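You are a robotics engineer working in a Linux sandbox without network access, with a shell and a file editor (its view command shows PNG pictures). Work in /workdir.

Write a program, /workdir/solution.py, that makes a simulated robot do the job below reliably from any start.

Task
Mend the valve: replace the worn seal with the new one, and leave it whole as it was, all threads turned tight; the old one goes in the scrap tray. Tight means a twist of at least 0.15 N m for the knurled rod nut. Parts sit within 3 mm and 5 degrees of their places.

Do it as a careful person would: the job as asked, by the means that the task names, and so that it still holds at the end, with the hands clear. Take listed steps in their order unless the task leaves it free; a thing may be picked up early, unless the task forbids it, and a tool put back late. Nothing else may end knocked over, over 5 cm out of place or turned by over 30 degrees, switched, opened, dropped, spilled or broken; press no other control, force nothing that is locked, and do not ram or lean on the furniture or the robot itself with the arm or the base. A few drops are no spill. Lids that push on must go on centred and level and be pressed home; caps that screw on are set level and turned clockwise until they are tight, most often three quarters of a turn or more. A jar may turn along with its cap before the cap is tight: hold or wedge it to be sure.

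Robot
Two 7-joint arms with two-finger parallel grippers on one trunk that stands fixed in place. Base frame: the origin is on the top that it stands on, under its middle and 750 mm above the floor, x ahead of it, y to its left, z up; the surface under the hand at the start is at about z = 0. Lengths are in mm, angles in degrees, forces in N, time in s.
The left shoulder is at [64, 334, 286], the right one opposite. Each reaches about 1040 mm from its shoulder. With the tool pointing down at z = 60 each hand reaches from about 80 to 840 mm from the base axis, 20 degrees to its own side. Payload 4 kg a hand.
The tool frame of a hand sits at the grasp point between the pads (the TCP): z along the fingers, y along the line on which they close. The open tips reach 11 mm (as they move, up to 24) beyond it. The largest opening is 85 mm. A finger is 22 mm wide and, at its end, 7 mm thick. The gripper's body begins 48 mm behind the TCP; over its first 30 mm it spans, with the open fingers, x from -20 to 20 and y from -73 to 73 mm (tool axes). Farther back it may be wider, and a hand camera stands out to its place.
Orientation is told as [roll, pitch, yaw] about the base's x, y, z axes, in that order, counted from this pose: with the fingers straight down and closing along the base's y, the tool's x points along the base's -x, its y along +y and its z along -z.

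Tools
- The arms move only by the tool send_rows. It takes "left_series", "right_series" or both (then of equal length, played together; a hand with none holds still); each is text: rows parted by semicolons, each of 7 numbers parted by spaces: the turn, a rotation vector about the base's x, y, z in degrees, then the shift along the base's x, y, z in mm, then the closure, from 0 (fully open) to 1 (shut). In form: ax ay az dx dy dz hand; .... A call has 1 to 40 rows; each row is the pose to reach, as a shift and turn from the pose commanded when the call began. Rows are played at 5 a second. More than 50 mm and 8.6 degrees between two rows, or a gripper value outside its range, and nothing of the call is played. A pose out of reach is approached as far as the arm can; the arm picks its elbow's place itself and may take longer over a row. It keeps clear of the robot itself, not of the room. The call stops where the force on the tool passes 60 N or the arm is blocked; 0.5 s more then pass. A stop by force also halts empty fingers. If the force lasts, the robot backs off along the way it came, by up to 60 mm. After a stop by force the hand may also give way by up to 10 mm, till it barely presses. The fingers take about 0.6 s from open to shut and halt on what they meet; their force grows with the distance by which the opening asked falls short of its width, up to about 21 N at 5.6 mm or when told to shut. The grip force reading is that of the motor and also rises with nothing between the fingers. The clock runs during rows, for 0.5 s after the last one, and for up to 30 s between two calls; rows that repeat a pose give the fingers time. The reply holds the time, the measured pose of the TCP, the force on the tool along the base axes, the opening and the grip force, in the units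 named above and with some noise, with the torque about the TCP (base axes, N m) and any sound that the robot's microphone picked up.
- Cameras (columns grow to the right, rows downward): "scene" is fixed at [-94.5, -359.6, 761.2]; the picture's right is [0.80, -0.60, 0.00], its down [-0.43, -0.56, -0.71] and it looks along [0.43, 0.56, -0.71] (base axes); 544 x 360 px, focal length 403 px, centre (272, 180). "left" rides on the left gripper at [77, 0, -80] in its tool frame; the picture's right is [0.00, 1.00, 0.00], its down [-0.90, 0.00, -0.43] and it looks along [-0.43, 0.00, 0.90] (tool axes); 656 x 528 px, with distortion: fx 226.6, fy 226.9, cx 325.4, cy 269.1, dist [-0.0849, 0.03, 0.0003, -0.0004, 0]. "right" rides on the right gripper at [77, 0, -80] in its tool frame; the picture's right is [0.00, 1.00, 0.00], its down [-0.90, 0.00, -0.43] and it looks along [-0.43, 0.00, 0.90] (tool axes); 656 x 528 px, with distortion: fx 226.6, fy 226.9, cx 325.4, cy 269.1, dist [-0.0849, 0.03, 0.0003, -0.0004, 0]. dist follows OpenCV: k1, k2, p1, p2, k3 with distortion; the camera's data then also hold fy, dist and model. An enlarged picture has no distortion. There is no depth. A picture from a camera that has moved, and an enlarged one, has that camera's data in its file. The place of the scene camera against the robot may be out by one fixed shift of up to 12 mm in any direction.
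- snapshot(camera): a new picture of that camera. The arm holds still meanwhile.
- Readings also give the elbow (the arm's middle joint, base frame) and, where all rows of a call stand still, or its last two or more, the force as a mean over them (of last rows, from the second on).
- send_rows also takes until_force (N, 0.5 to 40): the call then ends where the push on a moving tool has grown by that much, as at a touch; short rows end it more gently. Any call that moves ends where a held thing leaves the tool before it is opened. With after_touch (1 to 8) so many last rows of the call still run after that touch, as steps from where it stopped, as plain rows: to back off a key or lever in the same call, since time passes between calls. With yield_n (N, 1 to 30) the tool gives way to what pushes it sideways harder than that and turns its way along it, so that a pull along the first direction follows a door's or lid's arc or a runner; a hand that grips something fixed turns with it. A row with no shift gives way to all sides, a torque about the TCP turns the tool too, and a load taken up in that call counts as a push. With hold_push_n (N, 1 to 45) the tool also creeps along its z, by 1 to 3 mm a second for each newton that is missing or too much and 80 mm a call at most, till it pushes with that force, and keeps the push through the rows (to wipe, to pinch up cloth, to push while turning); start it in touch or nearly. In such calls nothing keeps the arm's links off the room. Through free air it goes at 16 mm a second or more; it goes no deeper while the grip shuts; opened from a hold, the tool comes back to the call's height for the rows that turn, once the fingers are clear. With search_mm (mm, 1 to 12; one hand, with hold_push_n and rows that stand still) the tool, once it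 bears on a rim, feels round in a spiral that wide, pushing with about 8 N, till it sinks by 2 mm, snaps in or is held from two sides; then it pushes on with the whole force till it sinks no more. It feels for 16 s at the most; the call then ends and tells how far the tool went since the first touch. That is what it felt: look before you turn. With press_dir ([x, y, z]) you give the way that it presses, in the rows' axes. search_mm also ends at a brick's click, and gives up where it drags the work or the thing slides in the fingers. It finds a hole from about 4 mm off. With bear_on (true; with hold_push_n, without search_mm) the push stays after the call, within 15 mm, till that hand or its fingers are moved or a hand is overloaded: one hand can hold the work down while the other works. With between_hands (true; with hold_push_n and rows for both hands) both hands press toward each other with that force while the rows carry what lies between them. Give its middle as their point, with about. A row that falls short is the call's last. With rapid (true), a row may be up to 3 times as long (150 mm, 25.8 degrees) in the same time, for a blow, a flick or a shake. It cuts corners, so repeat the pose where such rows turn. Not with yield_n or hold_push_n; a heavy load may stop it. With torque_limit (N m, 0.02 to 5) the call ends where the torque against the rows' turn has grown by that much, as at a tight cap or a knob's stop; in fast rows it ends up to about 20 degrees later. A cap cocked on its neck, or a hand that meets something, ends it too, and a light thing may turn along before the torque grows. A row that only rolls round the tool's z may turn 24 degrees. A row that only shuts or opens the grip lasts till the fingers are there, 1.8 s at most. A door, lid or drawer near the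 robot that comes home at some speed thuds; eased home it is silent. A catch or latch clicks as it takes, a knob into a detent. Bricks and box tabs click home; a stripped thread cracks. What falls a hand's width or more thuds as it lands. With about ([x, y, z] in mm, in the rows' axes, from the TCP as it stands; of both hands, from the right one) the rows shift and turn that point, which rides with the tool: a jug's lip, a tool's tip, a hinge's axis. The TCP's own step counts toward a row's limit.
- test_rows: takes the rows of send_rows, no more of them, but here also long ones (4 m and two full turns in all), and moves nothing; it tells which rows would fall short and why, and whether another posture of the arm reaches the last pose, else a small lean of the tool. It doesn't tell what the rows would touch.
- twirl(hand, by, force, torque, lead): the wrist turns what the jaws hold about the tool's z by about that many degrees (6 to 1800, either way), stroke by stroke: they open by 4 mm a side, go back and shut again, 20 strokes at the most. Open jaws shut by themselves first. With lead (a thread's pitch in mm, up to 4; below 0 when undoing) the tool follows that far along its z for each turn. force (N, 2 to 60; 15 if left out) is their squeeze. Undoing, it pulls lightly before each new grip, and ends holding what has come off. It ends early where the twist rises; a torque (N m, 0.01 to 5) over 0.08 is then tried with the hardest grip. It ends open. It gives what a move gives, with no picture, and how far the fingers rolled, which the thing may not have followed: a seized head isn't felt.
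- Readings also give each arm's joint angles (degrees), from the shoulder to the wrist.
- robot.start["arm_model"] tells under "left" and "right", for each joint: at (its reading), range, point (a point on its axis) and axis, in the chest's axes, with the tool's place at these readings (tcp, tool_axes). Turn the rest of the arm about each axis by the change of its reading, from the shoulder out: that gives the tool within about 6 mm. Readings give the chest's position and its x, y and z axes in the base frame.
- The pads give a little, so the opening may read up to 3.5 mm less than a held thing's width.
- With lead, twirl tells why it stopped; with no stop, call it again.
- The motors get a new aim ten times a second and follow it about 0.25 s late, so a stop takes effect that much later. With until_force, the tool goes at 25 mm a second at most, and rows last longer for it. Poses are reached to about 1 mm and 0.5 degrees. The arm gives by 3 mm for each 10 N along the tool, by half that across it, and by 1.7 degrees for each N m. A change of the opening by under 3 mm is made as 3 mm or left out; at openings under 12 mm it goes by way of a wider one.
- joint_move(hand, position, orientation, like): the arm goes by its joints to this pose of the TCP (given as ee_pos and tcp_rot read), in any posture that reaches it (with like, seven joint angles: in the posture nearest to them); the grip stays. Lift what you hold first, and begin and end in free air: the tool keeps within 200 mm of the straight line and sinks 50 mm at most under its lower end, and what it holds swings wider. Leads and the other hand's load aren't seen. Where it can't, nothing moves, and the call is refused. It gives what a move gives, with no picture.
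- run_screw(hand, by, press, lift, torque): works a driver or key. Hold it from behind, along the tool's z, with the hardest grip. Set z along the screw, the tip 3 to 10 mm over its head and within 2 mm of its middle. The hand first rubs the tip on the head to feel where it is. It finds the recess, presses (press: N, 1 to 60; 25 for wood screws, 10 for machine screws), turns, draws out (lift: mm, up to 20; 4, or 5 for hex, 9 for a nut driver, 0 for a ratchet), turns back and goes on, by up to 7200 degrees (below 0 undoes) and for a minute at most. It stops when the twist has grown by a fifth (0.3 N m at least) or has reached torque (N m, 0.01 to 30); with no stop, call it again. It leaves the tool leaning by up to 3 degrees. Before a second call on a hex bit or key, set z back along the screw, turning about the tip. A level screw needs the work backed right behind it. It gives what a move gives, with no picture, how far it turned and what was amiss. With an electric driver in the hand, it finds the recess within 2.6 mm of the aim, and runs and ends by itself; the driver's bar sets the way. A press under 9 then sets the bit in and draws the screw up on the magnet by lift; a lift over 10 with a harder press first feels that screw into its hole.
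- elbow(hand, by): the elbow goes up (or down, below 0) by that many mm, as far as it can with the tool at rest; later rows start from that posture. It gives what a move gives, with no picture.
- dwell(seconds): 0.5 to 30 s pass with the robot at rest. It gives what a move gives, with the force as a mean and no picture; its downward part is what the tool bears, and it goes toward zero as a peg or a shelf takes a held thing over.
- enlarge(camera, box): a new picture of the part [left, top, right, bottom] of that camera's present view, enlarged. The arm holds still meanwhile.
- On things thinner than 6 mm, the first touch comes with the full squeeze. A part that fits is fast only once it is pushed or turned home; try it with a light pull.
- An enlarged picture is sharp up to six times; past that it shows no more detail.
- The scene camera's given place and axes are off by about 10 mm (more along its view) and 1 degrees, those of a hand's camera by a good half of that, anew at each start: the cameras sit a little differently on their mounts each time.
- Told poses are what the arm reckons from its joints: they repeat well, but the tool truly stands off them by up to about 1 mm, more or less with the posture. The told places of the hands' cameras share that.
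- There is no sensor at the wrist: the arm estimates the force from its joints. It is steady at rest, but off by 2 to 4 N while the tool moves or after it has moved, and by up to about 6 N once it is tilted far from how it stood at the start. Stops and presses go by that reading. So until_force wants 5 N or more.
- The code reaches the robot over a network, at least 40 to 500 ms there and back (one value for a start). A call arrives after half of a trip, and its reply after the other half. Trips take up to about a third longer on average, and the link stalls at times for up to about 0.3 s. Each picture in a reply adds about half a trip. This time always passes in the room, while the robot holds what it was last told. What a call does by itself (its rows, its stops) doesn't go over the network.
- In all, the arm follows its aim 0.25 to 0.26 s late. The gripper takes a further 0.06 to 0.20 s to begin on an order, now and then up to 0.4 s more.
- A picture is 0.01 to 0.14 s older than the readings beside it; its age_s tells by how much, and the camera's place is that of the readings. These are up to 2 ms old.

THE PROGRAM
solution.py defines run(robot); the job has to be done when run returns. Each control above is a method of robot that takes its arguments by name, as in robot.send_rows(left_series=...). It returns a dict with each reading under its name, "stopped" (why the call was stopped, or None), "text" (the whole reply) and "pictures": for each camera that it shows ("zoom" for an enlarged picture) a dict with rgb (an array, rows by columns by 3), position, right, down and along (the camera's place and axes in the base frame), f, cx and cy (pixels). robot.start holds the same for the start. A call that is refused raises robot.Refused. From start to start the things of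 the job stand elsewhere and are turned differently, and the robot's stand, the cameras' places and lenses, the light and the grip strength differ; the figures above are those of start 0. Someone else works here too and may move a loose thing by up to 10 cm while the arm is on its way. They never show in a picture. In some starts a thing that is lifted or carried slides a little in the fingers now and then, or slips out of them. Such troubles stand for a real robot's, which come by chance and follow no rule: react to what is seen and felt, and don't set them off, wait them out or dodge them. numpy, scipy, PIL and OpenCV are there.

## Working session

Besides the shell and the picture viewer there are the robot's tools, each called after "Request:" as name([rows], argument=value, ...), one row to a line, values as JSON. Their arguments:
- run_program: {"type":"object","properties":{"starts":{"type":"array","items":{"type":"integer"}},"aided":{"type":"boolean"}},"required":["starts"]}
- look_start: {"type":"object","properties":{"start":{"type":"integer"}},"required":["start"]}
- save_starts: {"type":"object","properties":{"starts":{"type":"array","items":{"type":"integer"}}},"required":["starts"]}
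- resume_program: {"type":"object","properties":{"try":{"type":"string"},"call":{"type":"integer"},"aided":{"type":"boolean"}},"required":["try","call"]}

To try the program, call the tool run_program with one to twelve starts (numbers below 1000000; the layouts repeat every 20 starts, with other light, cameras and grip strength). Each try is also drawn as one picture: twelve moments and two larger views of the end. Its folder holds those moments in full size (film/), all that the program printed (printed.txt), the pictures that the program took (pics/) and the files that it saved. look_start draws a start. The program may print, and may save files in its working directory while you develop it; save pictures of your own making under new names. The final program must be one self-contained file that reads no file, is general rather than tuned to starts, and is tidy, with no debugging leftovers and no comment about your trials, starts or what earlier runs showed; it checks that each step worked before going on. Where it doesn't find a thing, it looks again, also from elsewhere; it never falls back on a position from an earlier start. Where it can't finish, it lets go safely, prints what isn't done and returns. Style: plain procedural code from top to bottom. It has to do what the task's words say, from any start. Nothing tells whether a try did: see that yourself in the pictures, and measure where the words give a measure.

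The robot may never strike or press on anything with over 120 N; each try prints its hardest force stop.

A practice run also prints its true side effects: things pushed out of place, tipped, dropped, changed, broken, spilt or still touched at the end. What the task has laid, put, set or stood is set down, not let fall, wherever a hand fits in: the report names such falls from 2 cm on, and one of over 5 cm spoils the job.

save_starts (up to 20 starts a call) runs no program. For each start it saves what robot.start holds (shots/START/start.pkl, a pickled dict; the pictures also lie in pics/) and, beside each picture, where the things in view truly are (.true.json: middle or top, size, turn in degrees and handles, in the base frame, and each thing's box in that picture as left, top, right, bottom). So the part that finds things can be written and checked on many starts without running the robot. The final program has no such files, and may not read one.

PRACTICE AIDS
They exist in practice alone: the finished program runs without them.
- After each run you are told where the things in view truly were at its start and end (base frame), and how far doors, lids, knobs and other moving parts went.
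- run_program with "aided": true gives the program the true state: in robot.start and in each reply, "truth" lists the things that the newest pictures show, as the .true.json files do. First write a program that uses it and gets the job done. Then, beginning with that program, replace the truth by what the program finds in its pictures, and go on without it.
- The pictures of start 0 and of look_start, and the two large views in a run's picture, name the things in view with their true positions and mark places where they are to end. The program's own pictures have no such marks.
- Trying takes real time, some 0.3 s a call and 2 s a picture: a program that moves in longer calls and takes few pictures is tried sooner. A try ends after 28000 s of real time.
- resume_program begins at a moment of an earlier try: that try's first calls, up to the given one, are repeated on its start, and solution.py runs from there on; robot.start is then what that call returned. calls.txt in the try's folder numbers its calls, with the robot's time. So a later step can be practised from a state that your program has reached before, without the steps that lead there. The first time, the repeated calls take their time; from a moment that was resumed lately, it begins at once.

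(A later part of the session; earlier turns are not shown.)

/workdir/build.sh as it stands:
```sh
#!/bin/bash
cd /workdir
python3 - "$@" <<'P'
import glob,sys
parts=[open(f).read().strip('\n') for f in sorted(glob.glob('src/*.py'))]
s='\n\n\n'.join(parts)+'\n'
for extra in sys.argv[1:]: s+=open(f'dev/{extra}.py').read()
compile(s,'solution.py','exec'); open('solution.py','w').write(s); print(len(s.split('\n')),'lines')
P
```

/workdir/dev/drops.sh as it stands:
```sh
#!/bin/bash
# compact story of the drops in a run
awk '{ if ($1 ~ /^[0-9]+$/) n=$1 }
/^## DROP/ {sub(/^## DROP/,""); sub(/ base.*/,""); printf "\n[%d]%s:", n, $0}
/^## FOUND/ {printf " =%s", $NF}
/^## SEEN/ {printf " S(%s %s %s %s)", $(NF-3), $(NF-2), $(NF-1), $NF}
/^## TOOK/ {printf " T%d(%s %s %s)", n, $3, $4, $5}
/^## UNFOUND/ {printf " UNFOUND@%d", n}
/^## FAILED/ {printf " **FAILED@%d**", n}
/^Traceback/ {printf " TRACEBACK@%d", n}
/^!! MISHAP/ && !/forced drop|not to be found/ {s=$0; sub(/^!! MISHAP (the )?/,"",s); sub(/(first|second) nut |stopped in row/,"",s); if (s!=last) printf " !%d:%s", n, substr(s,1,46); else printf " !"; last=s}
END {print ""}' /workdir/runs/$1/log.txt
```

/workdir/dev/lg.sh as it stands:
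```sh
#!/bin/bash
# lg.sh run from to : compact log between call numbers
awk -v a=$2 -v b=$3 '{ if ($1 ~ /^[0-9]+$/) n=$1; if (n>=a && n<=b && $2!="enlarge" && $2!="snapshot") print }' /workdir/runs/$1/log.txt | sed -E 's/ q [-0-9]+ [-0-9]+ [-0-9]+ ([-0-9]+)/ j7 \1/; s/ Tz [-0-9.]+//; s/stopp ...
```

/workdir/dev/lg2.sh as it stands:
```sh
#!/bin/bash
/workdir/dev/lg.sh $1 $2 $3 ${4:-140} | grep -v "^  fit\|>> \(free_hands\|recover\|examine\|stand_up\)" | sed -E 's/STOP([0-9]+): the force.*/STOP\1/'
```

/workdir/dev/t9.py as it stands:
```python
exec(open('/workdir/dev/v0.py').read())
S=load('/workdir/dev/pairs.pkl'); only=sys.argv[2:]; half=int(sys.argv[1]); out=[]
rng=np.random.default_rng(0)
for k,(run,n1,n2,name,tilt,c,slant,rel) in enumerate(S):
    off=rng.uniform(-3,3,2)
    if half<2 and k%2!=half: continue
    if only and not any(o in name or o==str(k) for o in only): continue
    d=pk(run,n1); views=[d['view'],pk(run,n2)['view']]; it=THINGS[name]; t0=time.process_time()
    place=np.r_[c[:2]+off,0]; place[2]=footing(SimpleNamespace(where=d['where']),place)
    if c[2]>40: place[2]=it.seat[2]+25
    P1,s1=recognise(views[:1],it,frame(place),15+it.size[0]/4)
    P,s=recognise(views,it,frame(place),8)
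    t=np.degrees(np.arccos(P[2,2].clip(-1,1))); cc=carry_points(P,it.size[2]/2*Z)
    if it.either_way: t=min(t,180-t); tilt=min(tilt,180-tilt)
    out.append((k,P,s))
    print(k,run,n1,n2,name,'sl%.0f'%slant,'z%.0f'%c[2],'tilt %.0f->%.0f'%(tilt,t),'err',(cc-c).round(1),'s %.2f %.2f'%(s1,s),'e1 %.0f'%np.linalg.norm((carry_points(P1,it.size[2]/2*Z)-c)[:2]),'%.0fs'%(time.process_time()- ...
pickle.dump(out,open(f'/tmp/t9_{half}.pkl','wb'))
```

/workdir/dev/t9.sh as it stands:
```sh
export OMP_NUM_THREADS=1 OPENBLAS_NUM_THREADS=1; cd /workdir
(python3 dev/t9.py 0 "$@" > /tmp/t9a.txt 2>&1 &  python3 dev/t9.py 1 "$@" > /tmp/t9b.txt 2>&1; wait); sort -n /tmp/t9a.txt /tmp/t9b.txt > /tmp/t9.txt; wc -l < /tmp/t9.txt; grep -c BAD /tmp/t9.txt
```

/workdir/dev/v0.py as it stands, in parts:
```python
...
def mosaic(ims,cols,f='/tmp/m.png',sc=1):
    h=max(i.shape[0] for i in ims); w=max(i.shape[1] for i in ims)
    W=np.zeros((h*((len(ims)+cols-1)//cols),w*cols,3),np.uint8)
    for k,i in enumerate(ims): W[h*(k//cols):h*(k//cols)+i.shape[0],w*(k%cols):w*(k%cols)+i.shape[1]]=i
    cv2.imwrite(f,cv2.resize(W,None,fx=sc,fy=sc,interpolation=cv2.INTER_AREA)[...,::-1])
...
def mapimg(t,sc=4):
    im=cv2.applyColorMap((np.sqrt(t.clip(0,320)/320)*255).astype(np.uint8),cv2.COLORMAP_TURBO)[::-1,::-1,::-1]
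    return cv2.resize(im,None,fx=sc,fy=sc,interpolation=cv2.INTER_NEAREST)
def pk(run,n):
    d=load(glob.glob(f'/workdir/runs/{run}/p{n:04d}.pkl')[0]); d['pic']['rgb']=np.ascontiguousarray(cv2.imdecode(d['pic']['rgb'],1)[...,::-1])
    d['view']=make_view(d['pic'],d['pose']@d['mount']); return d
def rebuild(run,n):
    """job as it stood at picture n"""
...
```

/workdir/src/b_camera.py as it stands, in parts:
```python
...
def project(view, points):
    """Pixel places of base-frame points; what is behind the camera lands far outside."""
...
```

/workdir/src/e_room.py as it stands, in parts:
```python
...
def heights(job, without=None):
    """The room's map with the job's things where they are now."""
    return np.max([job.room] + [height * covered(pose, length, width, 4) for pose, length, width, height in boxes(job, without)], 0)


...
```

View /tmp/m.png

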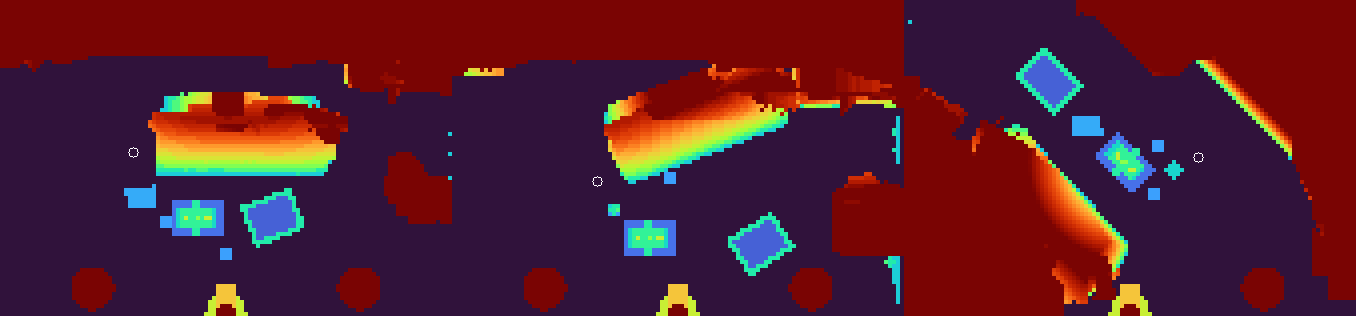

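```bash
cd /workdir && cat > dev/lint.py <<'E'
import ast,builtins,sys,symtable,re
src=open('/workdir/solution.py').read(); T=symtable.symtable(src,'s','exec')
G={s.get_name() for s in T.get_symbols() if s.is_assigned() or s.is_imported() or s.is_namespace()}|set(dir(builtins))
used=set()
def walk(t):
    for s in t.get_symbols():
        if s.is_referenced() and (s.is_global() or t is T):
            used.add(s.get_name())
            if s.get_name() not in G: print('undefined',t.get_name(),s.get_name())
        if t is not T and t.get_type()=='function' and s.is_local() and not s.is_referenced() and s.get_name() not in('_','.0') and not any(s.get_name() in [x.get_name() for x in c.get_symbols()] for c in t.get_children()): print('unused local',t.get_name(),s.get_name())
        if t is not T and s.is_local() and s.get_name() in G-set(dir(builtins)): print('shadow',t.get_name(),s.get_name())
    for c in t.get_children(): walk(c)
walk(T)
print('unused',sorted(G-set(dir(builtins))-used))
tree=ast.parse(src); F={n.name:n for n in tree.body if isinstance(n,ast.FunctionDef)}
for n in ast.walk(tree):
    if isinstance(n,ast.Call) and isinstance(n.func,ast.Name) and n.func.id in F and not any(isinstance(a,ast.Starred) for a in n.args):
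        a=F[n.func.id].args; k=len(n.args)+len([x for x in n.keywords if x.arg in [y.arg for y in a.args]])
        if not a.vararg and not len(a.args)-len(a.defaults)<=k<=len(a.args): print('args',n.func.id,n.lineno)
print('long',[i+1 for i,l in enumerate(src.split('\n')) if len(l)>125])
E
./build.sh && python3 dev/lint.py && ./build.sh hook x_drop
```

```text
1340 lines
shadow project x
shadow coloured colour
shadow loop run
unused local loop marks
unused local edge_errors axes
unused local edge_errors own
unused local refine_shape shape
unused local refine_shape grain
unused local refine_shape power
shadow refine_shape slopes
shadow thing colour
shadow thing boxes
shadow part colour
shadow part holds
shadow map_room name
unused local boxes without
shadow boxes name
shadow boxes x
unused local gap points
shadow seat_of name
shadow footing name
unused local hand_points half
shadow hand_points x
shadow likely_places name
shadow polar x
shadow survey x
shadow has_colour colour
shadow look name
unused local likeness inside
shadow blank_out name
shadow examine name
unused local examine ground
shadow find name
shadow find attempt
shadow find x
unused local misfit points
unused local misfit change
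shadow lose name
shadow hand_at name
shadow holds name
shadow in_fingers name
shadow take_hold name
shadow pick name
shadow let_go name
shadow set_down name
unused local park hands
shadow fetch name
shadow grasps name
shadow take_up name
shadow put_right name
shadow over_seat name
shadow height_in_valve name
shadow reach_in name
shadow grip_in_valve name
shadow in_seat name
shadow draw_off name
shadow lower_into name
shadow insert name
shadow stroke name
unused local stroke way
unused local stroke rise
shadow stroke rise
unused local stroke start
unused local stroke centre
shadow unscrew name
shadow start_nut name
shadow tighten name
shadow get_ready name
shadow genexpr name
shadow take_off name
shadow scrap name
shadow put_on name
shadow recover name
shadow lambda name
shadow attempt name
shadow run name
shadow genexpr name
unused ['NUT', 'NUT_BELOW', 'SEAL', 'run']
long [256, 263, 384, 676, 724, 851, 1009]
1479 lines
```

Request:
run_program(starts=[27,28,29,31], aided=true)

```text
start 27: the program ran to its end; ended at 2020 s after 886 calls; force stops 0; side effects: gv nut2 on the floor; gv piston is still touched; picture: runs/019_start27/film.png
truly, at the start (base frame, mm): new seal middle [275.0, 146.0, 7.0], turned 147.0 degrees; air barrel middle [190.0, 72.0, 60.0], turned -90.0 degrees; brass piston middle [190.0, 72.0, 76.0], turned -90.0 degrees; end cover middle [190.0, 72.0, 82.0], turned -90.0 degrees; knurled rod nut middle [190.0, 98.0, 97.0], turned -90.0 degrees; knurled rod nut middle [190.0, 46.0, 97.0], turned -90.0 degrees; scrap tray top [285.0, -161.0, 4.0], turned -74.0 degrees; valve leaflet middle [485.0, -18.0, 133.0], turned -84.0 degrees; scrap tray middle [285.0, -161.0, 20.0], turned -74.0 degrees
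truly, at the end (base frame, mm): 
FAILED take_off first nut 88 285
FAILED put_on piston 782 885
EXC Mishap('there is no room to set the piston down')
drops 10

start 28: the program ran to its end; ended at 1929 s after 975 calls; force stops 0; side effects: gv nut2 is still touched; picture: runs/019_start28/film.png
truly, at the start (base frame, mm): new seal middle [303.0, -128.0, 7.0], turned -178.0 degrees; air barrel middle [240.0, -28.0, 60.0], turned -90.0 degrees; brass piston middle [240.0, -28.0, 76.0], turned -90.0 degrees; end cover middle [240.0, -28.0, 82.0], turned -90.0 degrees; knurled rod nut middle [240.0, -2.0, 97.0], turned -90.0 degrees; knurled rod nut middle [240.0, -54.0, 97.0], turned -90.0 degrees; scrap tray top [267.0, -295.0, 4.0], turned -106.0 degrees; valve leaflet middle [509.0, -17.0, 133.0], turned -111.0 degrees; scrap tray middle [267.0, -295.0, 20.0], turned -106.0 degrees; supply carton middle [665.0, -508.0, 55.0], turned -87.0 degrees
truly, at the end (base frame, mm): new seal middle [303.0, -128.0, 7.0], turned -178.0 degrees; air barrel middle [240.0, -28.0, 60.0], turned -90.0 degrees; end cover middle [240.0, -28.0, 82.0], turned -90.0 degrees; knurled rod nut middle [312.0, 18.0, 7.0], turned 86.0 degrees; knurled rod nut middle [365.0, 137.0, 11.0], turned 89.0 degrees; scrap tray top [267.0, -295.0, 4.0], turned -106.0 degrees; valve leaflet middle [520.0, -24.0, 133.0], turned -113.0 degrees; scrap tray middle [267.0, -295.0, 20.0], turned -106.0 degrees; parts box middle [690.0, 442.0, 23.0], turned -97.0 degrees
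FAILED _nut first nut 753 954
EXC Mishap('there is no room to set the first nut down')
drops 3

start 29: the program ran to its end; ended at 920 s after 512 calls; force stops 0; side effects: gv nut1 is still touched; picture: runs/019_start29/film.png
truly, at the start (base frame, mm): new seal middle [127.0, 179.0, 7.0], turned 139.0 degrees; air barrel middle [190.0, 72.0, 60.0], turned -90.0 degrees; brass piston middle [190.0, 72.0, 76.0], turned -90.0 degrees; end cover middle [190.0, 72.0, 82.0], turned -90.0 degrees; knurled rod nut middle [190.0, 98.0, 97.0], turned -90.0 degrees; knurled rod nut middle [190.0, 46.0, 97.0], turned -90.0 degrees; scrap tray top [261.0, -170.0, 4.0], turned -72.0 degrees; valve leaflet middle [505.0, -33.0, 133.0], turned -98.0 degrees; scrap tray middle [261.0, -170.0, 20.0], turned -72.0 degrees
truly, at the end (base frame, mm): new seal middle [127.0, 179.0, 7.0], turned 139.0 degrees; air barrel middle [190.0, 72.0, 60.0], turned -90.0 degrees; end cover middle [190.0, 72.0, 82.0], turned -90.0 degrees; knurled rod nut middle [203.0, 94.0, 114.0], turned -108.0 degrees; knurled rod nut middle [291.0, 149.0, 7.0], turned -174.0 degrees; scrap tray top [261.0, -170.0, 4.0], turned -72.0 degrees; scrap tray middle [261.0, -170.0, 20.0], turned -72.0 degrees; valve leaflet middle [505.0, -33.0, 133.0], turned -98.0 degrees; supply carton middle [615.0, -408.0, 55.0], turned -87.0 degrees
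FAILED take_off second nut 167 491
EXC Mishap('there is no room to set the second nut down')
drops 2

start 31: the program ran to its end; ended at 2522 s after 1074 calls; force stops 0; side effects: none; picture: runs/019_start31/film.png
truly, at the start (base frame, mm): new seal middle [274.0, 212.0, 7.0], turned -11.0 degrees; air barrel middle [240.0, 72.0, 60.0], turned -90.0 degrees; brass piston middle [240.0, 72.0, 76.0], turned -90.0 degrees; end cover middle [240.0, 72.0, 82.0], turned -90.0 degrees; knurled rod nut middle [240.0, 98.0, 97.0], turned -90.0 degrees; knurled rod nut middle [240.0, 46.0, 97.0], turned -90.0 degrees; scrap tray top [175.0, -152.0, 4.0], turned -129.0 degrees; valve leaflet middle [486.0, 68.0, 133.0], turned -99.0 degrees; scrap tray middle [175.0, -152.0, 20.0], turned -129.0 degrees; parts box middle [690.0, 542.0, 23.0], turned -97.0 degrees
truly, at the end (base frame, mm): new seal middle [274.0, 212.0, 7.0], turned -11.0 degrees; air barrel middle [240.0, 72.0, 60.0], turned -90.0 degrees; end cover middle [240.0, 72.0, 82.0], turned -90.0 degrees; knurled rod nut middle [240.0, 98.0, 97.0], turned -90.0 degrees; knurled rod nut middle [6.0, 168.0, 7.0], turned 63.0 degrees; scrap tray top [175.0, -152.0, 4.0], turned -129.0 degrees
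drops 1
```

```bash
cd /workdir; for s in 27 28 29 31; do echo "== $s"; dev/drops.sh 019_start$s | cut -c1-900; done
```

```text
== 27

[149] 1 first nut at 22 38 335: UNFOUND@278 **FAILED@285**
[350] 2 second nut at 0 57 143: S(-0 57 7 t0) T379(r w22 lean0) S(20 98 7 t0) =ok
[413] 3 cover at 142 -29 65: S(151 -21 8 t0) =ok
[441] 4 piston at 112 61 34: S(-18 -110 14 t0) T474(r w30 lean0) S(-47 -113 14 t0) =ok
[507] 5 second nut at 20 98 146: S(-58 112 7 t0) T535(r w22 lean-0) S(40 98 7 t0) =ok
[581] 6 barrel at -0 0 147: =inside
[618] 7 worn seal at 16 25 149: S(192 187 7 t0) T646(l w28 lean-30) !651:left hand fell short of its goal S(-282 170 7 t0) =ok =ok
[698] 8 new seal at -20 19 149: !709:new seal does not show in its place S(-44 121 7 t0) =ok
[747] 9 barrel at -159 60 121: S(-155 109 14 t0) =ok
[794] 10 piston at -46 -113 248: S(-4 -85 11 t115) T821(MISS w14 lean-0) S(-3 -83 8 t115) T846(r w31 lean-0) S(-43 -111 11 t115) T879(r w30 lean0) !880:there is no room to set the piston down ! ! ! ! ! **FAILED@885** ! TRACEBACK@886
== 28

[138] 1 first nut at -48 90 142: S(-39 87 7 t0) =ok
[214] 2 second nut at 65 4 142: S(51 -34 13 t180) T243(l w22 lean-30) S(-93 -4 11 t90) T278(MISS w0 lean20) S(-157 4 11 t90) T305(l w22 lean-15) !307:left hand stopped:  12 (left hand): the held t S(-92 213 11 t90) T372(MISS w0 lean60) S(-91 216 11 t90) T437(MISS w0 lean60) S(-112 221 11 t90) T501(MISS w0 lean60) S(-95 227 32 t91) T561(MISS w0 lean60) S(-87 224 11 t90) T625(MISS w0 lean60) S(-46 73 7 t0) =ok =ok
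[764] 3 first nut at -34 93 146: S(-65 116 7 t180) T793(r w22 lean-30) S(-166 125 11 t90) T828(l w22 lean20) !849:there is no room to set the down ! ! ! ! ! **FAILED@954** ! TRACEBACK@975
== 29

[150] 1 first nut at 2 90 109: S(-76 101 7 t0) =ok
[220] 2 second nut at -22 8 143: S(-21 16 108 t93) T364(l w21 lean-0) !386:there is no room to set the down ! ! ! ! ! **FAILED@491** ! TRACEBACK@512
== 31

[141] 1 first nut at 47 2 143: S(33 171 38 t96) T286(MISS w0 lean60) S(32 172 11 t90) T350(MISS w0 lean60) S(33 173 11 t90) T410(MISS w0 lean60) S(34 175 11 t90) T473(MISS w0 lean60) S(34 177 11 t90) T537(MISS w0 lean60) S(33 177 11 t90) T596(MISS w0 lean60) S(32 179 11 t90) T660(MISS w0 lean60) S(39 178 11 t90) T724(MISS w0 lean60) !730:does not stay upright S(38 179 38 t94) T789(MISS w0 lean60) S(39 182 11 t90) T853(MISS w0 lean60) S(39 186 11 t90) T917(MISS w0 lean60) S(38 188 -5 t91) T982(MISS w0 lean60) S(235 176 11 t90) T1049(r w22 lean-30) S(-97 -235 7 t0) =ok
```

```bash
cd /workdir && dev/lg2.sh 019_start29 360 392 230; echo; dev/lg2.sh 019_start28 826 834 230; echo; dev/lg2.sh 019_start27 874 881 200; echo; dev/lg2.sh 019_start27 140 149
```

```text
360 l t867 | 369.7 500.1 399.8 | 0.0 -0.1 -151.5 F 0.5 0.5 0.9 w 30.1 0.1 j7 0
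361 l t871 | 209.5 91.4 400.0 | -0.1 0.0 162.0 F -0.8 1.0 0.2 w 30.1 0.1 j7 -35
362 l t873 | 209.3 91.7 174.8 | -0.1 -0.1 162.0 F -0.2 0.4 1.6 w 30.1 0.0 j7 -52
363 l until_=8 t877 | 209.5 91.4 124.7 | -0.1 -0.1 162.0 F -1.1 1.4 1.1 w 30.1 0.1 j7 -60
364 l t878 | 209.6 91.4 124.9 | -0.1 -0.1 162.0 F -1.0 1.5 1.4 w 21.1 41.0 j7 -60
## TOOK l w21 lean-0
365 l t880 | 209.6 91.4 124.9 | -0.1 -0.1 162.0 F -1.1 1.7 1.4 w 21.1 41.0 j7 -60
>> lay_down left
366 l until_=25 t881 | 209.2 91.7 138.4 | 0.0 -0.1 162.0 F -0.3 1.7 0.8 w 21.1 40.4 j7 -58
367 test left hand would fall short: row 6, 7, 8, 9, 10, 11, 12, 13, 14, 15, 16, 17, 18, 19, 20, 21 (row 6: joint 4 at its end (1 is at the shoulder); short by 13.0 mm and 6.0 degrees; another posture of the arm reaches the last p
368 test left hand would fall short: row 6, 7, 8, 9, 10, 11, 12, 13, 14, 15, 16, 17, 18, 19, 20, 21 (row 6: joint 4 at its end (1 is at the shoulder); short by 8.0 mm and 4.0 degrees; another posture of the arm reaches the last po
369 test left hand would fall short: row 7, 8, 9, 10, 11, 12, 13, 14, 15, 16, 17, 18, 19, 20, 21, 22, 23, 24 (row 7: joint 4 at its end (1 is at the shoulder); short by 10.0 mm and 6.0 degrees; another posture of the arm reaches t
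370 test left hand would fall short: row 6, 7, 8, 9, 10, 11, 12, 13, 14, 15, 16, 17, 18, 19, 20 (row 6: joint 4 at its end (1 is at the shoulder); short by 15.0 mm and 6.0 degrees; another posture of the arm reaches the last pose)
371 test left hand would fall short: row 7, 8, 9, 10, 11, 12, 13, 14, 15, 16, 17, 18, 19, 20, 21, 22, 23, 24 (row 7: joint 4 at its end (1 is at the shoulder); short by 13.0 mm and 6.0 degrees; another posture of the arm reaches t
372 test left hand would fall short: row 6, 7, 8, 9, 10, 11, 12, 13, 14, 15, 16, 17, 18, 19, 20 (row 6: joint 4 at its end (1 is at the shoulder); short by 15.0 mm and 5.0 degrees; another posture of the arm reaches the last pose)
373 test left hand would fall short: row 7, 8, 9, 10, 11, 12, 13, 14, 15, 16, 17 (row 7: joint 4 at its end (1 is at the shoulder); short by 5.0 mm and 2.0 degrees; another posture of the arm reaches the last pose)
374 test left hand would fall short: row 6, 7, 8, 9, 10, 11, 12, 13, 14, 15, 16, 17, 18, 19, 20 (row 6: joint 4 at its end (1 is at the shoulder); short by 15.0 mm and 5.0 degrees; another posture of the arm reaches the last pose)
375 test left hand would fall short: row 6, 7, 8, 9, 10, 11, 12, 13, 14, 15, 16, 17, 18, 19, 20, 21, 22, 23 (row 6: joint 4 at its end (1 is at the shoulder); short by 4.0 mm and 2.0 degrees; another posture of the arm reaches the
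376 test left hand would fall short: row 6, 7, 8, 9, 10, 11, 12, 13, 14, 15, 16, 17, 18, 19, 20 (row 6: joint 4 at its end (1 is at the shoulder); short by 7.0 mm and 2.0 degrees; another posture of the arm reaches the last pose)
377 test left hand would fall short: row 7, 8, 9, 10, 11, 12, 13, 14, 15, 16, 17, 18, 19 (row 7: joint 4 at its end (1 is at the shoulder); short by 14.0 mm and 5.0 degrees; another posture of the arm reaches the last pose)
378 test left hand would fall short: row 5, 6, 7, 8, 9, 10, 11, 12, 13, 14, 15, 16, 17, 18, 19 (row 5: joint 4 at its end (1 is at the shoulder); short by 5.0 mm and 1.0 degrees; another posture of the arm reaches the last pose)
379 test left hand would fall short: row 6, 7, 8, 9, 10, 11, 12, 13, 14, 15, 16, 17, 18, 19, 20, 21, 22 (row 6: joint 4 at its end (1 is at the shoulder); short by 10.0 mm and 4.0 degrees; another posture of the arm reaches the la
380 test left hand would fall short: row 5, 6, 7, 8, 9, 10, 11, 12, 13, 14, 15, 16, 17, 18 (row 5: joint 4 at its end (1 is at the shoulder); short by 21.0 mm and 6.0 degrees; another posture of the arm reaches the last pose)
381 test left hand would fall short: row 5, 6, 7, 8, 9, 10, 11, 12, 13, 14, 15, 16, 17, 18 (row 5: joint 4 at its end (1 is at the shoulder); short by 15.0 mm and 4.0 degrees; another posture of the arm reaches the last pose)
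382 test left hand would fall short: row 7, 8, 9, 10, 11, 12, 13, 14, 15 (row 7: joint 4 at its end (1 is at the shoulder); short by 7.0 mm and 2.0 degrees; another posture of the arm reaches the last pose)
383 test left hand would fall short: row 6, 7, 8, 9, 10, 11, 12, 13, 14, 15, 16, 17, 18, 19 (row 6: joint 4 at its end (1 is at the shoulder); short by 9.0 mm and 2.0 degrees; another posture of the arm reaches the last pose)
384 test left hand would fall short: row 6, 7, 8, 9, 10, 11, 12, 13, 14, 15, 16, 17, 18, 19, 20, 21, 22 (row 6: joint 4 at its end (1 is at the shoulder); short by 6.0 mm and 2.0 degrees; another posture of the arm reaches the las
385 test left hand would fall short: row 4, 5, 6, 7, 8, 9, 10, 11, 12, 13, 14, 15, 16, 17 (row 4: joint 4 at its end (1 is at the shoulder); short by 7.0 mm and 2.0 degrees; another posture of the arm reaches the last pose)
386 test left hand would fall short: row 6, 7, 8, 9, 10, 11, 12, 13, 14, 15, 16, 17, 18, 19, 20, 21 (row 6: joint 4 at its end (1 is at the shoulder); short by 3.0 mm and 1.0 degrees; another posture of the arm reaches the last po
!! MISHAP there is no room to set the second nut down
387 l t887 | 209.1 91.8 138.3 | 0.0 -0.1 162.0 F -0.3 1.5 0.9 w 21.1 40.6 j7 -58
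>> lay_down left
388 test left hand would fall short: row 8, 9, 10, 11, 12, 13, 14, 15, 16, 17, 18, 19, 20, 21, 22, 23, 24 (row 8: joint 4 at its end (1 is at the shoulder); short by 7.0 mm and 7.0 degrees; another posture of the arm reaches the l
389 test left hand would fall short: row 7, 8, 9, 10, 11, 12, 13, 14, 15, 16, 17, 18, 19, 20, 21, 22, 23, 24, 25 (row 7: joint 4 at its end (1 is at the shoulder); short by 8.0 mm and 5.0 degrees; another posture of the arm reache
390 test left hand would fall short: row 7, 8, 9, 10, 11, 12, 13, 14, 15, 16, 17, 18, 19, 20, 21, 22, 23, 24, 25 (row 7: joint 4 at its end (1 is at the shoulder); short by 9.0 mm and 6.0 degrees; another posture of the arm reache
391 test left hand would fall short: row 7, 8, 9, 10, 11, 12, 13, 14, 15, 16, 17, 18, 19, 20, 21, 22, 23, 24, 25 (row 7: joint 4 at its end (1 is at the shoulder); short by 8.0 mm and 5.0 degrees; another posture of the arm reache
392 test left hand would fall short: row 7, 8, 9, 10, 11, 12, 13, 14, 15, 16, 17, 18, 19, 20 (row 7: joint 4 at its end (1 is at the shoulder); short by 9.0 mm and 5.0 degrees; another posture of the arm reaches the last pose)

826 l t1894 | 362.7 137.5 78.1 | 0.0 20.0 -180.0 F -2.7 0.2 -0.6 w 30.0 0.0 j7 -119
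827 l until_=8 t1897 | 363.1 136.8 28.3 | 0.0 20.0 -179.9 F -2.8 0.9 -1.0 w 30.0 0.0 j7 -156
828 l t1899 | 363.1 136.9 28.3 | 0.0 20.0 -179.9 F -2.7 0.7 -0.9 w 22.0 28.4 j7 -156
## TOOK l w22 lean20
829 l t1900 | 363.1 136.9 28.3 | 0.0 20.0 -179.9 F -2.7 0.8 -0.9 w 22.0 28.7 j7 -156
>> lay_down left
830 test left hand would fall short: row 3, 4, 5, 6, 7, 8, 9, 10, 11, 12, 13, 14, 15, 16, 17, 18, 19, 20, 21, 22, 23 (row 3: joint 4 at its end (1 is at the shoulder); short by 5.0 mm and 4.0 degrees; another posture of the arm re
831 test left hand would fall short: row 4, 5, 6, 7, 8, 9, 10, 11, 12, 13, 14, 15, 16, 17, 18, 19, 20, 21, 22, 23, 24, 25, 26 (row 4: joint 4 at its end (1 is at the shoulder); short by 7.0 mm and 9.0 degrees; another posture of t
832 test left hand would fall short: row 4, 5, 6, 7, 8, 9, 10, 11, 12, 13, 14, 15, 16, 17, 18, 19, 20, 21, 22, 23, 24, 25 (row 4: joint 4 at its end (1 is at the shoulder); short by 6.0 mm and 9.0 degrees; another posture of the a
833 test left hand would fall short: row 3, 4, 5, 6, 7, 8, 9, 10, 11, 12, 13, 14, 15, 16, 17, 18, 19, 20, 21, 22, 23, 24, 25 (row 3: joint 4 at its end (1 is at the shoulder); short by 3.0 mm and 4.0 degrees; another posture of th
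834 test left hand would fall short: row 4, 5, 6, 7, 8, 9, 10, 11, 12, 13, 14, 15, 16, 17, 18, 19, 20, 21 (row 4: joint 4 at its end (1 is at the shoulder); short by 4.0 mm and 7.0 degrees; another posture of the arm reaches the l

874 test every row is in reach
875 r t1985 | 370.1 -499.6 400.2 | 0.0 -0.2 151.4 F 0.2 1.6 0.6 w 37.6 0.0 j7 0
876 r t1991 | 75.5 120.0 399.8 | 0.0 0.1 120.1 F 1.7 1.8 -1.6 w 37.6 0.1 j7 -156
877 r until_=10 t2005 | 75.7 119.5 82.3 | 0.0 0.1 120.1 F 0.7 0.7 1.1 w 37.6 0.0 j7 -160
878 r until_=8 t2008 | 75.9 119.9 32.3 | 0.0 0.1 120.0 F 0.2 1.3 -0.1 w 37.6 0.0 j7 -156
879 r t2010 | 75.7 120.1 32.5 | 0.0 0.1 120.1 F 0.0 1.6 0.6 w 29.5 29.9 j7 -156
## TOOK r w30 lean0
880 r t2011 | 75.8 120.1 32.5 | 0.0 0.1 120.1 F 0.1 1.7 0.5 w 29.5 30.2 j7 -156
>> lay_down right
!! MISHAP there is no room to set the piston down
881 r t2012 | 75.8 120.1 32.5 | 0.0 0.1 120.1 F 0.1 1.7 0.5 w 29.5 30.0 j7 -156
>> lay_down right
!! MISHAP there is no room to set the piston down

140 r t321 | 189.7 45.6 123.3 | 0.0 -0.1 11.0 F 0.2 -1.5 0.0 w 21.6 29.6 j7 58
141 r t322 | 189.7 45.6 123.3 | 0.0 -0.1 11.0 F 1.0 -0.5 0.1 w 30.4 0.0 j7 58
142 r t327 | 189.6 45.8 124.1 | 0.1 -0.2 131.1 F 0.3 0.4 -0.8 w 30.8 0.0 j7 -145
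143 r t329 | 189.5 45.7 124.0 | 0.1 -0.2 131.2 F -0.5 -0.3 -1.4 w 22.1 29.7 j7 -145
144 r t334 | 189.7 45.4 124.3 | 0.1 0.2 11.0 F 0.8 2.6 -0.4 w 22.1 29.7 j7 58
  look first nut OK [([190.0, 98.0, 97.0], -90.0, 0), ([190.0, 46.0, 103.0], 146.0, 0)]
146 r t335 | 189.9 45.4 127.5 | 0.1 0.2 10.9 F 0.9 1.7 -0.3 w 22.1 29.5 j7 58
>> take_hold right first nut
  look first nut OK [([190.0, 98.0, 97.0], -90.0, 0), ([190.0, 46.0, 107.0], 146.0, 0)]
  grip -0.28 -0.16 -27.63 y-101.0 t0.2
>> park right
148 r t338 | 189.4 45.6 335.4 | 0.1 0.1 10.9 F -0.2 1.0 1.1 w 22.1 29.8 j7 71
149 r t341 | 237.5 50.7 334.7 | 0.2 0.1 -104.6 F 1.8 1.7 -2.2 w 36.0 0.0 j7 -17 heard: thud
## DROP 1 first nut at 22 38 335 base 238 51 335
```

```bash
cd /workdir && dev/lg2.sh 019_start31 141 350 170 | grep -v "^[0-9]* [lr] t" | head -70; dev/lg2.sh 019_start31 280 290 170
```

```text
## DROP 1 first nut at 47 2 143 base 242 13 143
!! MISHAP forced drop
148 join l t331 | 370.1 499.6 399.7 | 0.1 -0.1 -151.0 F 0.3 -0.6 -0.7 w 9.9 0.0 j7 0
>> put_right first nut
>> find first nut
  seen at 208 16 0 : 207 17 13 tilt 0 s0.44 [('240 98 97', 0), ('416 -163 11', 90)]
  seen at 240 72 115 : 245 71 125 tilt 30 s0.26 [('240 98 97', 0), ('416 -163 11', 90)]
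  seen at 240 46 115 : 241 41 126 tilt 90 s0.47 [('240 98 97', 0), ('416 -163 11', 90)]
  seen at 240 98 115 : 259 105 137 tilt 79 s0.32 [('240 98 97', 0), ('416 -163 11', 90)]
  seen at 272 16 0 : 271 17 2 tilt 5 s0.43 [('240 98 97', 0), ('416 -163 11', 90)]
  seen at 268 128 0 : 271 126 -0 tilt 9 s0.42 [('240 98 97', 0), ('416 -163 11', 90)]
  seen at 368 -120 0 : 401 -125 11 tilt 90 s0.46 [('240 98 97', 0), ('416 -163 11', 90)]
>> survey
197 join l t440 | 369.9 499.6 400.4 | -0.1 0.1 -151.0 F -0.3 -0.5 -0.2 w 9.9 0.1 j7 -0
207 join r t454 | 370.0 -500.5 400.1 | -0.3 -0.2 151.4 F -0.4 0.2 0.8 w 85.1 0.1 j7 1
  seen at 208 16 0 : 208 18 4 tilt 14 s0.47 [('240 98 97', 0), ('416 -163 11', 90)]
  seen at 240 72 115 : 236 72 137 tilt 69 s0.39 [('240 98 97', 0), ('416 -163 11', 90)]
  seen at 240 46 115 : 254 48 137 tilt 89 s0.36 [('240 98 97', 0), ('416 -163 11', 90)]
  seen at 240 98 115 : 256 110 126 tilt 90 s0.41 [('240 98 97', 0), ('416 -163 11', 90)]
240 join l t515 | 369.5 499.9 399.7 | -0.1 0.1 -151.4 F -0.2 -0.8 -1.0 w 9.9 0.0 j7 1
  seen at 208 128 0 : 209 126 1 tilt 13 s0.43 [('240 98 97', 0), ('416 -163 11', 90)]
247 join r t536 | 369.8 -500.2 399.8 | -0.1 0.1 151.3 F -0.8 1.9 -1.6 w 85.1 0.0 j7 0
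  seen at 272 16 0 : 271 16 13 tilt 0 s0.46 [('240 98 97', 0), ('416 -163 11', 90)]
  seen at 364 -120 0 : 377 -111 11 tilt 90 s0.41 [('240 98 97', 0), ('416 -163 11', 90)]
  seen at 380 -24 0 : 385 -30 21 tilt 20 s0.31 [('240 98 97', 0), ('416 -163 11', 90)]
  seen at 388 28 0 : 411 39 38 tilt 96 s0.69 [('240 98 97', 0), ('416 -163 11', 90)]
  seen at 372 -64 0 : 393 -57 27 tilt 74 s0.51 [('240 98 97', 0), ('416 -163 11', 90)]
## SEEN first nut 33 171 38 t96
>> take_up first nut
280 join l t616 | 369.7 499.8 399.7 | -0.1 -0.1 -151.1 F -1.0 0.5 -0.1 w 9.9 0.0 j7 -0
281 test every row is in reach
284 l until_=10 t638 | 393.3 41.9 100.6 | 0.4 60.0 174.4 F -0.5 1.4 1.9 w 32.0 0.0 j7 -29
285 l until_=8 t641 | 392.8 41.4 76.0 | 0.4 60.0 174.4 F -2.4 1.9 1.4 w 32.0 0.0 j7 -34 STOP8
## TOOK MISS w0 lean60
292 join l t656 | 370.1 499.7 399.8 | -0.2 -0.1 -151.2 F -0.3 -0.4 -2.1 w 9.9 0.0 j7 -0
>> find first nut
  seen at 388 32 0 : 412 40 11 tilt 90 s0.72 [('240 98 97', 0), ('416 -163 11', 90)]
  seen at 240 72 115 : 241 92 139 tilt 7 s0.31 [('240 98 97', 0), ('416 -163 11', 90)]
  seen at 240 46 115 : 241 40 126 tilt 90 s0.47 [('240 98 97', 0), ('416 -163 11', 90)]
  seen at 240 98 115 : 246 73 127 tilt 60 s0.29 [('240 98 97', 0), ('416 -163 11', 90)]
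  seen at 272 16 0 : 272 16 13 tilt 0 s0.41 [('240 98 97', 0), ('416 -163 11', 90)]
  seen at 364 -120 0 : 400 -125 11 tilt 90 s0.44 [('240 98 97', 0), ('416 -163 11', 90)]
  seen at 272 128 0 : 276 116 17 tilt 90 s0.42 [('240 98 97', 0), ('416 -163 11', 90)]
## SEEN first nut 32 172 11 t90
>> take_up first nut
344 join l t766 | 370.1 499.6 400.0 | 0.0 -0.2 -151.1 F -0.7 1.4 -1.4 w 9.9 0.1 j7 -0
345 test every row is in reach
348 l until_=10 t790 | 395.3 42.5 73.6 | -0.2 59.9 173.9 F 0.3 2.9 0.9 w 32.0 0.1 j7 -36
349 l until_=8 t791 | 394.2 42.0 69.6 | -0.2 59.9 173.9 F 0.0 0.0 1.6 w 32.0 0.1 j7 -37 STOP4
## TOOK MISS w0 lean60
280 join l t616 | 369.7 499.8 399.7 | -0.1 -0.1 -151.1 F -1.0 0.5 -0.1 w 9.9 0.0 j7 -0
281 test every row is in reach
282 l t618 | 370.0 499.6 399.5 | -0.2 -0.1 -151.2 F -1.0 0.5 -0.2 w 32.0 0.0 j7 -0
283 l t622 | 392.7 41.6 399.6 | -0.6 59.8 173.5 F -1.1 1.7 0.5 w 32.0 0.0 j7 -83
284 l until_=10 t638 | 393.3 41.9 100.6 | 0.4 60.0 174.4 F -0.5 1.4 1.9 w 32.0 0.0 j7 -29
285 l until_=8 t641 | 392.8 41.4 76.0 | 0.4 60.0 174.4 F -2.4 1.9 1.4 w 32.0 0.0 j7 -34 STOP8
286 l t642 | 392.8 41.3 76.0 | 0.5 60.0 174.4 F -2.5 1.9 1.6 w 0.0 25.0 j7 -34
## TOOK MISS w0 lean60
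287 l t644 | 392.8 41.3 76.0 | 0.5 60.0 174.4 F -2.4 1.8 1.6 w 9.9 0.0 j7 -34
288 l t645 | 392.9 41.4 199.8 | 0.6 59.9 174.5 F -0.1 1.1 0.7 w 9.9 0.0 j7 -3
289 l t649 | 393.2 41.6 400.2 | -0.3 0.1 173.8 F -0.4 0.1 0.1 w 9.9 0.1 j7 -12
290 r t650 | 369.9 -500.0 399.8 | -0.1 0.1 151.4 F -1.0 1.8 -1.5 w 85.1 0.1 j7 0
```

```bash
cd /workdir && dev/lg2.sh 019_start28 236 375 150 | grep -v "^[0-9]* [lr] t.* 39[0-9].[0-9] |\|^[0-9]* [lr] t.* 40[0-9].[0-9] |\|join\|survey" | cut -c1-150 | head -75; dev/lg2.sh 019_start27 643 652 250
```

```text
237 test every row is in reach
240 l t555 | 195.6 -85.1 348.5 | 0.2 -30.1 30.0 F -2.2 -0.3 -2.4 w 30.0 0.0 j7 46
241 l until_=10 t567 | 196.5 -84.7 83.8 | 0.2 -30.1 30.0 F -0.7 0.9 -0.9 w 30.0 0.2 j7 22
242 l until_=8 t570 | 196.0 -85.3 34.4 | 0.1 -30.1 30.0 F -2.3 0.0 -0.7 w 30.0 0.1 j7 18
243 l t572 | 196.0 -85.4 34.4 | 0.1 -30.1 30.0 F -2.2 -0.1 -0.4 w 22.0 28.4 j7 18
## TOOK l w22 lean-30
244 l t573 | 196.0 -85.3 34.4 | 0.1 -30.1 30.0 F -2.3 -0.1 -0.4 w 22.0 29.1 j7 18
>> lay_down left
245 l until_=25 t578 | 196.0 -85.1 117.2 | 0.1 -30.1 30.0 F -2.3 0.8 -0.9 w 22.0 28.5 j7 25
246 test every row is in reach
247 l t580 | 196.2 -84.6 350.8 | 0.1 -30.1 30.0 F -2.5 0.0 -0.9 w 22.0 28.7 j7 46
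248 l t585 | 240.5 90.0 350.2 | 0.2 68.1 67.1 F 0.7 3.5 0.2 w 22.0 28.2 j7 138
249 l t587 | 239.9 90.1 66.6 | 0.0 68.0 67.0 F -0.8 4.2 2.2 w 22.0 28.9 j7 162
250 l until_=8 t590 | 239.9 89.7 31.4 | 0.1 68.1 67.1 F -0.2 3.5 1.5 w 22.0 29.0 j7 153
251 l until_=7 t592 | 239.6 89.8 19.8 | -0.2 68.4 66.7 F 0.6 3.3 3.2 w 22.0 28.8 j7 154 STOP9
252 l t594 | 239.6 89.7 19.7 | -0.2 68.4 66.7 F 0.5 3.2 2.6 w 32.4 0.1 j7 154
253 l t596 | 239.3 89.6 200.1 | -0.1 68.4 66.8 F 0.1 3.7 1.8 w 32.4 0.1 j7 138
>> find second nut
267 l t629 | 234.5 63.6 150.2 | 0.0 0.0 -121.5 F -0.7 1.0 -0.5 w 32.4 0.0 j7 -134
  seen at 236 64 0 : 235 65 11 tilt 90 s0.85 [('235 65 11', 90), ('326 11 7', 0)]
## SEEN second nut -93 -4 11 t90
>> take_up second nut
273 test every row is in reach
276 l t653 | 235.6 66.5 78.6 | 0.2 20.0 66.1 F -0.4 1.4 1.0 w 29.6 0.0 j7 93
277 l until_=8 t656 | 236.5 66.7 28.0 | 0.2 20.0 66.1 F 0.7 1.8 1.4 w 29.6 0.0 j7 94
278 l t658 | 236.3 66.7 27.9 | 0.2 20.0 66.1 F 0.4 1.8 1.5 w 0.0 23.5 j7 94
## TOOK MISS w0 lean20
279 l t660 | 236.3 66.8 27.9 | 0.2 20.0 66.1 F 0.4 1.9 1.4 w 10.0 0.2 j7 94
280 l t662 | 235.7 67.3 200.3 | 0.1 19.9 66.1 F -1.6 0.5 0.2 w 10.0 0.1 j7 90
>> find second nut
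294 l t692 | 244.7 126.5 150.3 | -0.1 0.0 -112.8 F -1.3 0.2 -1.1 w 10.0 0.1 j7 -130
  seen at 244 128 0 : 243 129 11 tilt 90 s0.84 [('244 129 11', 90), ('326 11 7', 0)]
## SEEN second nut -157 4 11 t90
>> take_up second nut
300 test every row is in reach
303 l t714 | 246.8 121.1 78.0 | -0.2 -15.0 114.2 F -1.0 0.9 -0.1 w 30.0 0.0 j7 -13
304 l until_=8 t718 | 246.7 121.2 28.1 | -0.2 -15.0 114.2 F -0.3 0.6 -0.9 w 30.0 0.1 j7 -17
305 l t719 | 246.7 121.2 28.2 | -0.2 -15.0 114.2 F -0.3 0.6 -0.8 w 21.6 28.8 j7 -17
## TOOK l w22 lean-15
306 l t720 | 246.7 121.2 28.2 | -0.2 -15.0 114.2 F -0.4 0.7 -0.8 w 21.6 28.4 j7 -17
>> lay_down left
307 l until_=25 t723 | 246.7 121.1 70.8 | -0.2 -14.9 114.2 F -1.6 0.9 -0.7 w 0.0 22.2 j7 -13 STOP12: the held thing left the tool; the commanded pose 
!! MISHAP the left hand stopped: STOP12: the held thing left the tool; the commanded pose is now the measured one
308 l t724 | 246.7 121.1 70.7 | -0.2 -15.0 114.2 F -1.5 0.8 -0.7 w 0.0 24.2 j7 -13
309 l t726 | 246.7 121.1 70.7 | -0.2 -15.0 114.2 F -1.4 0.7 -0.8 w 10.0 0.0 j7 -13
310 l t728 | 246.5 121.0 200.2 | -0.2 -14.9 114.2 F -1.2 1.5 -1.7 w 10.0 0.1 j7 -1
>> put_right second nut
>> find second nut
324 l t758 | 311.3 17.9 149.9 | 0.0 0.0 -166.1 F -0.5 0.9 -0.7 w 10.0 0.1 j7 -87
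  seen at 312 20 0 : 312 18 7 tilt 0 s0.64 [('312 18 7', 0), ('333 7 7', 0)]
330 l t772 | 253.3 -12.2 264.2 | -0.1 -0.1 -175.5 F -2.0 0.3 -0.8 w 10.0 0.0 j7 -80
  seen at 240 -28 115 : 249 -2 132 tilt 95 s0.43 [('312 18 7', 0), ('333 7 7', 0)]
336 l t785 | 241.5 -57.8 265.3 | 0.1 0.1 90.0 F -0.5 0.9 -0.4 w 10.0 0.1 j7 -1
  seen at 240 -54 115 : 247 -57 147 tilt 89 s0.34 [('312 18 7', 0), ('333 7 7', 0)]
342 l t798 | 242.2 17.1 265.1 | 0.0 0.1 -174.8 F -1.1 0.8 -0.4 w 10.0 0.1 j7 -80
  seen at 240 -2 115 : 251 16 125 tilt 30 s0.28 [('312 18 7', 0), ('333 7 7', 0)]
348 l t813 | 207.9 26.5 150.2 | 0.1 -0.1 1.0 F -0.5 0.5 0.1 w 10.0 0.0 j7 85
  seen at 208 28 0 : 209 27 -0 tilt 16 s0.46 [('312 18 7', 0), ('333 7 7', 0)]
354 l t829 | 271.8 25.9 149.8 | 0.0 -0.2 -169.9 F -0.3 1.1 0.3 w 10.0 0.0 j7 -86
  seen at 272 28 0 : 270 26 2 tilt 12 s0.43 [('312 18 7', 0), ('333 7 7', 0)]
360 l t842 | 456.5 67.0 279.8 | -0.2 0.0 121.5 F -2.1 0.6 0.2 w 10.0 0.1 j7 4
  seen at 440 64 0 : 453 63 11 tilt 90 s0.68 [('312 18 7', 0), ('333 7 7', 0)]
## SEEN second nut -92 213 11 t90
>> take_up second nut
366 test every row is in reach
369 r t860 | 438.2 69.2 366.9 | 0.3 59.9 156.3 F -1.6 0.5 -0.8 w 30.8 0.1 j7 -119
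370 r until_=10 t873 | 438.1 69.4 73.6 | 0.3 59.9 156.3 F -1.5 -1.3 0.7 w 30.8 0.0 j7 -152
371 r until_=8 t875 | 437.4 70.4 48.3 | -1.2 60.2 155.3 F -1.2 -0.1 -0.9 w 30.8 0.0 j7 -155 STOP10
372 r t877 | 438.0 69.3 48.4 | -0.3 59.9 155.6 F -0.9 -0.6 -1.0 w 0.0 23.0 j7 -154
## TOOK MISS w0 lean60
373 r t879 | 438.0 69.3 48.4 | -0.3 59.9 155.6 F -0.9 -0.7 -0.9 w 10.0 0.1 j7 -154
375 r t882 | 438.0 69.8 200.7 | -0.3 59.9 155.6 F -2.0 -1.9 -0.5 w 10.0 0.1 j7 -140
643 l t1458 | 363.4 -121.6 400.3 | 0.1 -30.1 5.8 F -1.1 1.2 0.4 w 35.5 0.1 j7 89
644 l t1461 | 363.1 -121.5 77.9 | 0.1 -30.1 5.9 F -0.1 1.4 0.0 w 35.5 0.1 j7 52
645 l until_=8 t1464 | 363.1 -121.9 28.3 | 0.1 -30.1 5.9 F -0.9 1.7 0.7 w 35.5 0.1 j7 47
646 l t1466 | 363.1 -121.9 28.5 | 0.1 -30.1 5.9 F -0.7 1.8 1.1 w 28.1 28.9 j7 47
## TOOK l w28 lean-30
647 l t1467 | 363.1 -121.9 28.5 | 0.1 -30.1 5.9 F -0.7 1.8 1.3 w 28.1 30.0 j7 47
>> lay_down left
648 l until_=25 t1470 | 363.2 -121.6 73.4 | 0.1 -30.1 5.9 F -1.1 0.5 -0.4 w 28.1 30.2 j7 52
649 test every row is in reach
650 l t1473 | 363.0 -122.1 400.1 | 0.1 -30.1 5.8 F 0.5 1.4 0.2 w 28.1 29.6 j7 89
651 l t1476 | 261.9 -131.9 400.4 | -1.1 -29.7 51.8 F 0.3 0.0 1.6 w 28.1 29.4 j7 68 left hand out of reach, approached as far as the arm can: row 7 (row 7: joint 6 at its end (1 is at the shoulder); short by 16.0 mm and 8.0 degrees)
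!! MISHAP the left hand fell short of its goal
652 l t1477 | 262.1 -131.9 400.4 | -1.1 -29.7 51.8 F 0.3 0.0 1.7 w 28.1 29.8 j7 68
>> lay_down left
```

```bash
cd /workdir && cat > /tmp/a.py <<'E'
exec(open('/workdir/dev/v0.py').read())
ims=[]
for run,n in (('019_start27',147),('019_start28',300),('019_start29',300),('019_start31',160)):
    job=rebuild(run,n); ims.append(mapimg(heights(job),3).copy())
    print(run,{o:p[:2,3].round().tolist() for o,p in job.where.items()})
have=sorted(int(f[-8:-4]) for f in glob.glob('/workdir/runs/019_start31/p*.pkl')); print([h for h in have if 148<h<280])
v=[pk('019_start31',h)['view'] for h in have if h>148][:3]
for w in v:
    im=w['rgb'].copy(); c=project(w,[416,-163,11]); cv2.circle(im,c.astype(int).tolist(),14,(255,0,255),1); ims.append(im[:300,:656])
top=np.hstack(ims[:4]); bot=np.hstack([cv2.resize(i,None,fx=1,fy=1) for i in ims[4:6]]); W=max(top.shape[1],bot.shape[1])
mosaic([top,bot],1)
E
python3 /tmp/a.py
```

```text
019_start27 {'valve': [190.0, 72.0], 'tray': [285.0, -161.0], 'new seal': [274.0, 146.0]}
019_start28 {'valve': [240.0, -28.0], 'tray': [266.0, -295.0], 'new seal': [302.0, -129.0], 'first nut': [326.0, 10.0]}
019_start29 {'valve': [190.0, 72.0], 'tray': [262.0, -170.0], 'new seal': [127.0, 179.0], 'first nut': [291.0, 149.0]}
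019_start31 {'valve': [240.0, 72.0], 'tray': [174.0, -153.0], 'new seal': [274.0, 213.0]}
[150, 152, 154, 156, 159, 162, 165, 168, 171, 174, 177, 180, 183, 186, 189, 192, 195, 199, 201, 203, 205, 209, 211, 213, 215, 217, 220, 223, 226, 229, 232, 235, 238, 242, 245, 249, 252, 255, 258, 261, 264, 267, 270, 273, 276]
```

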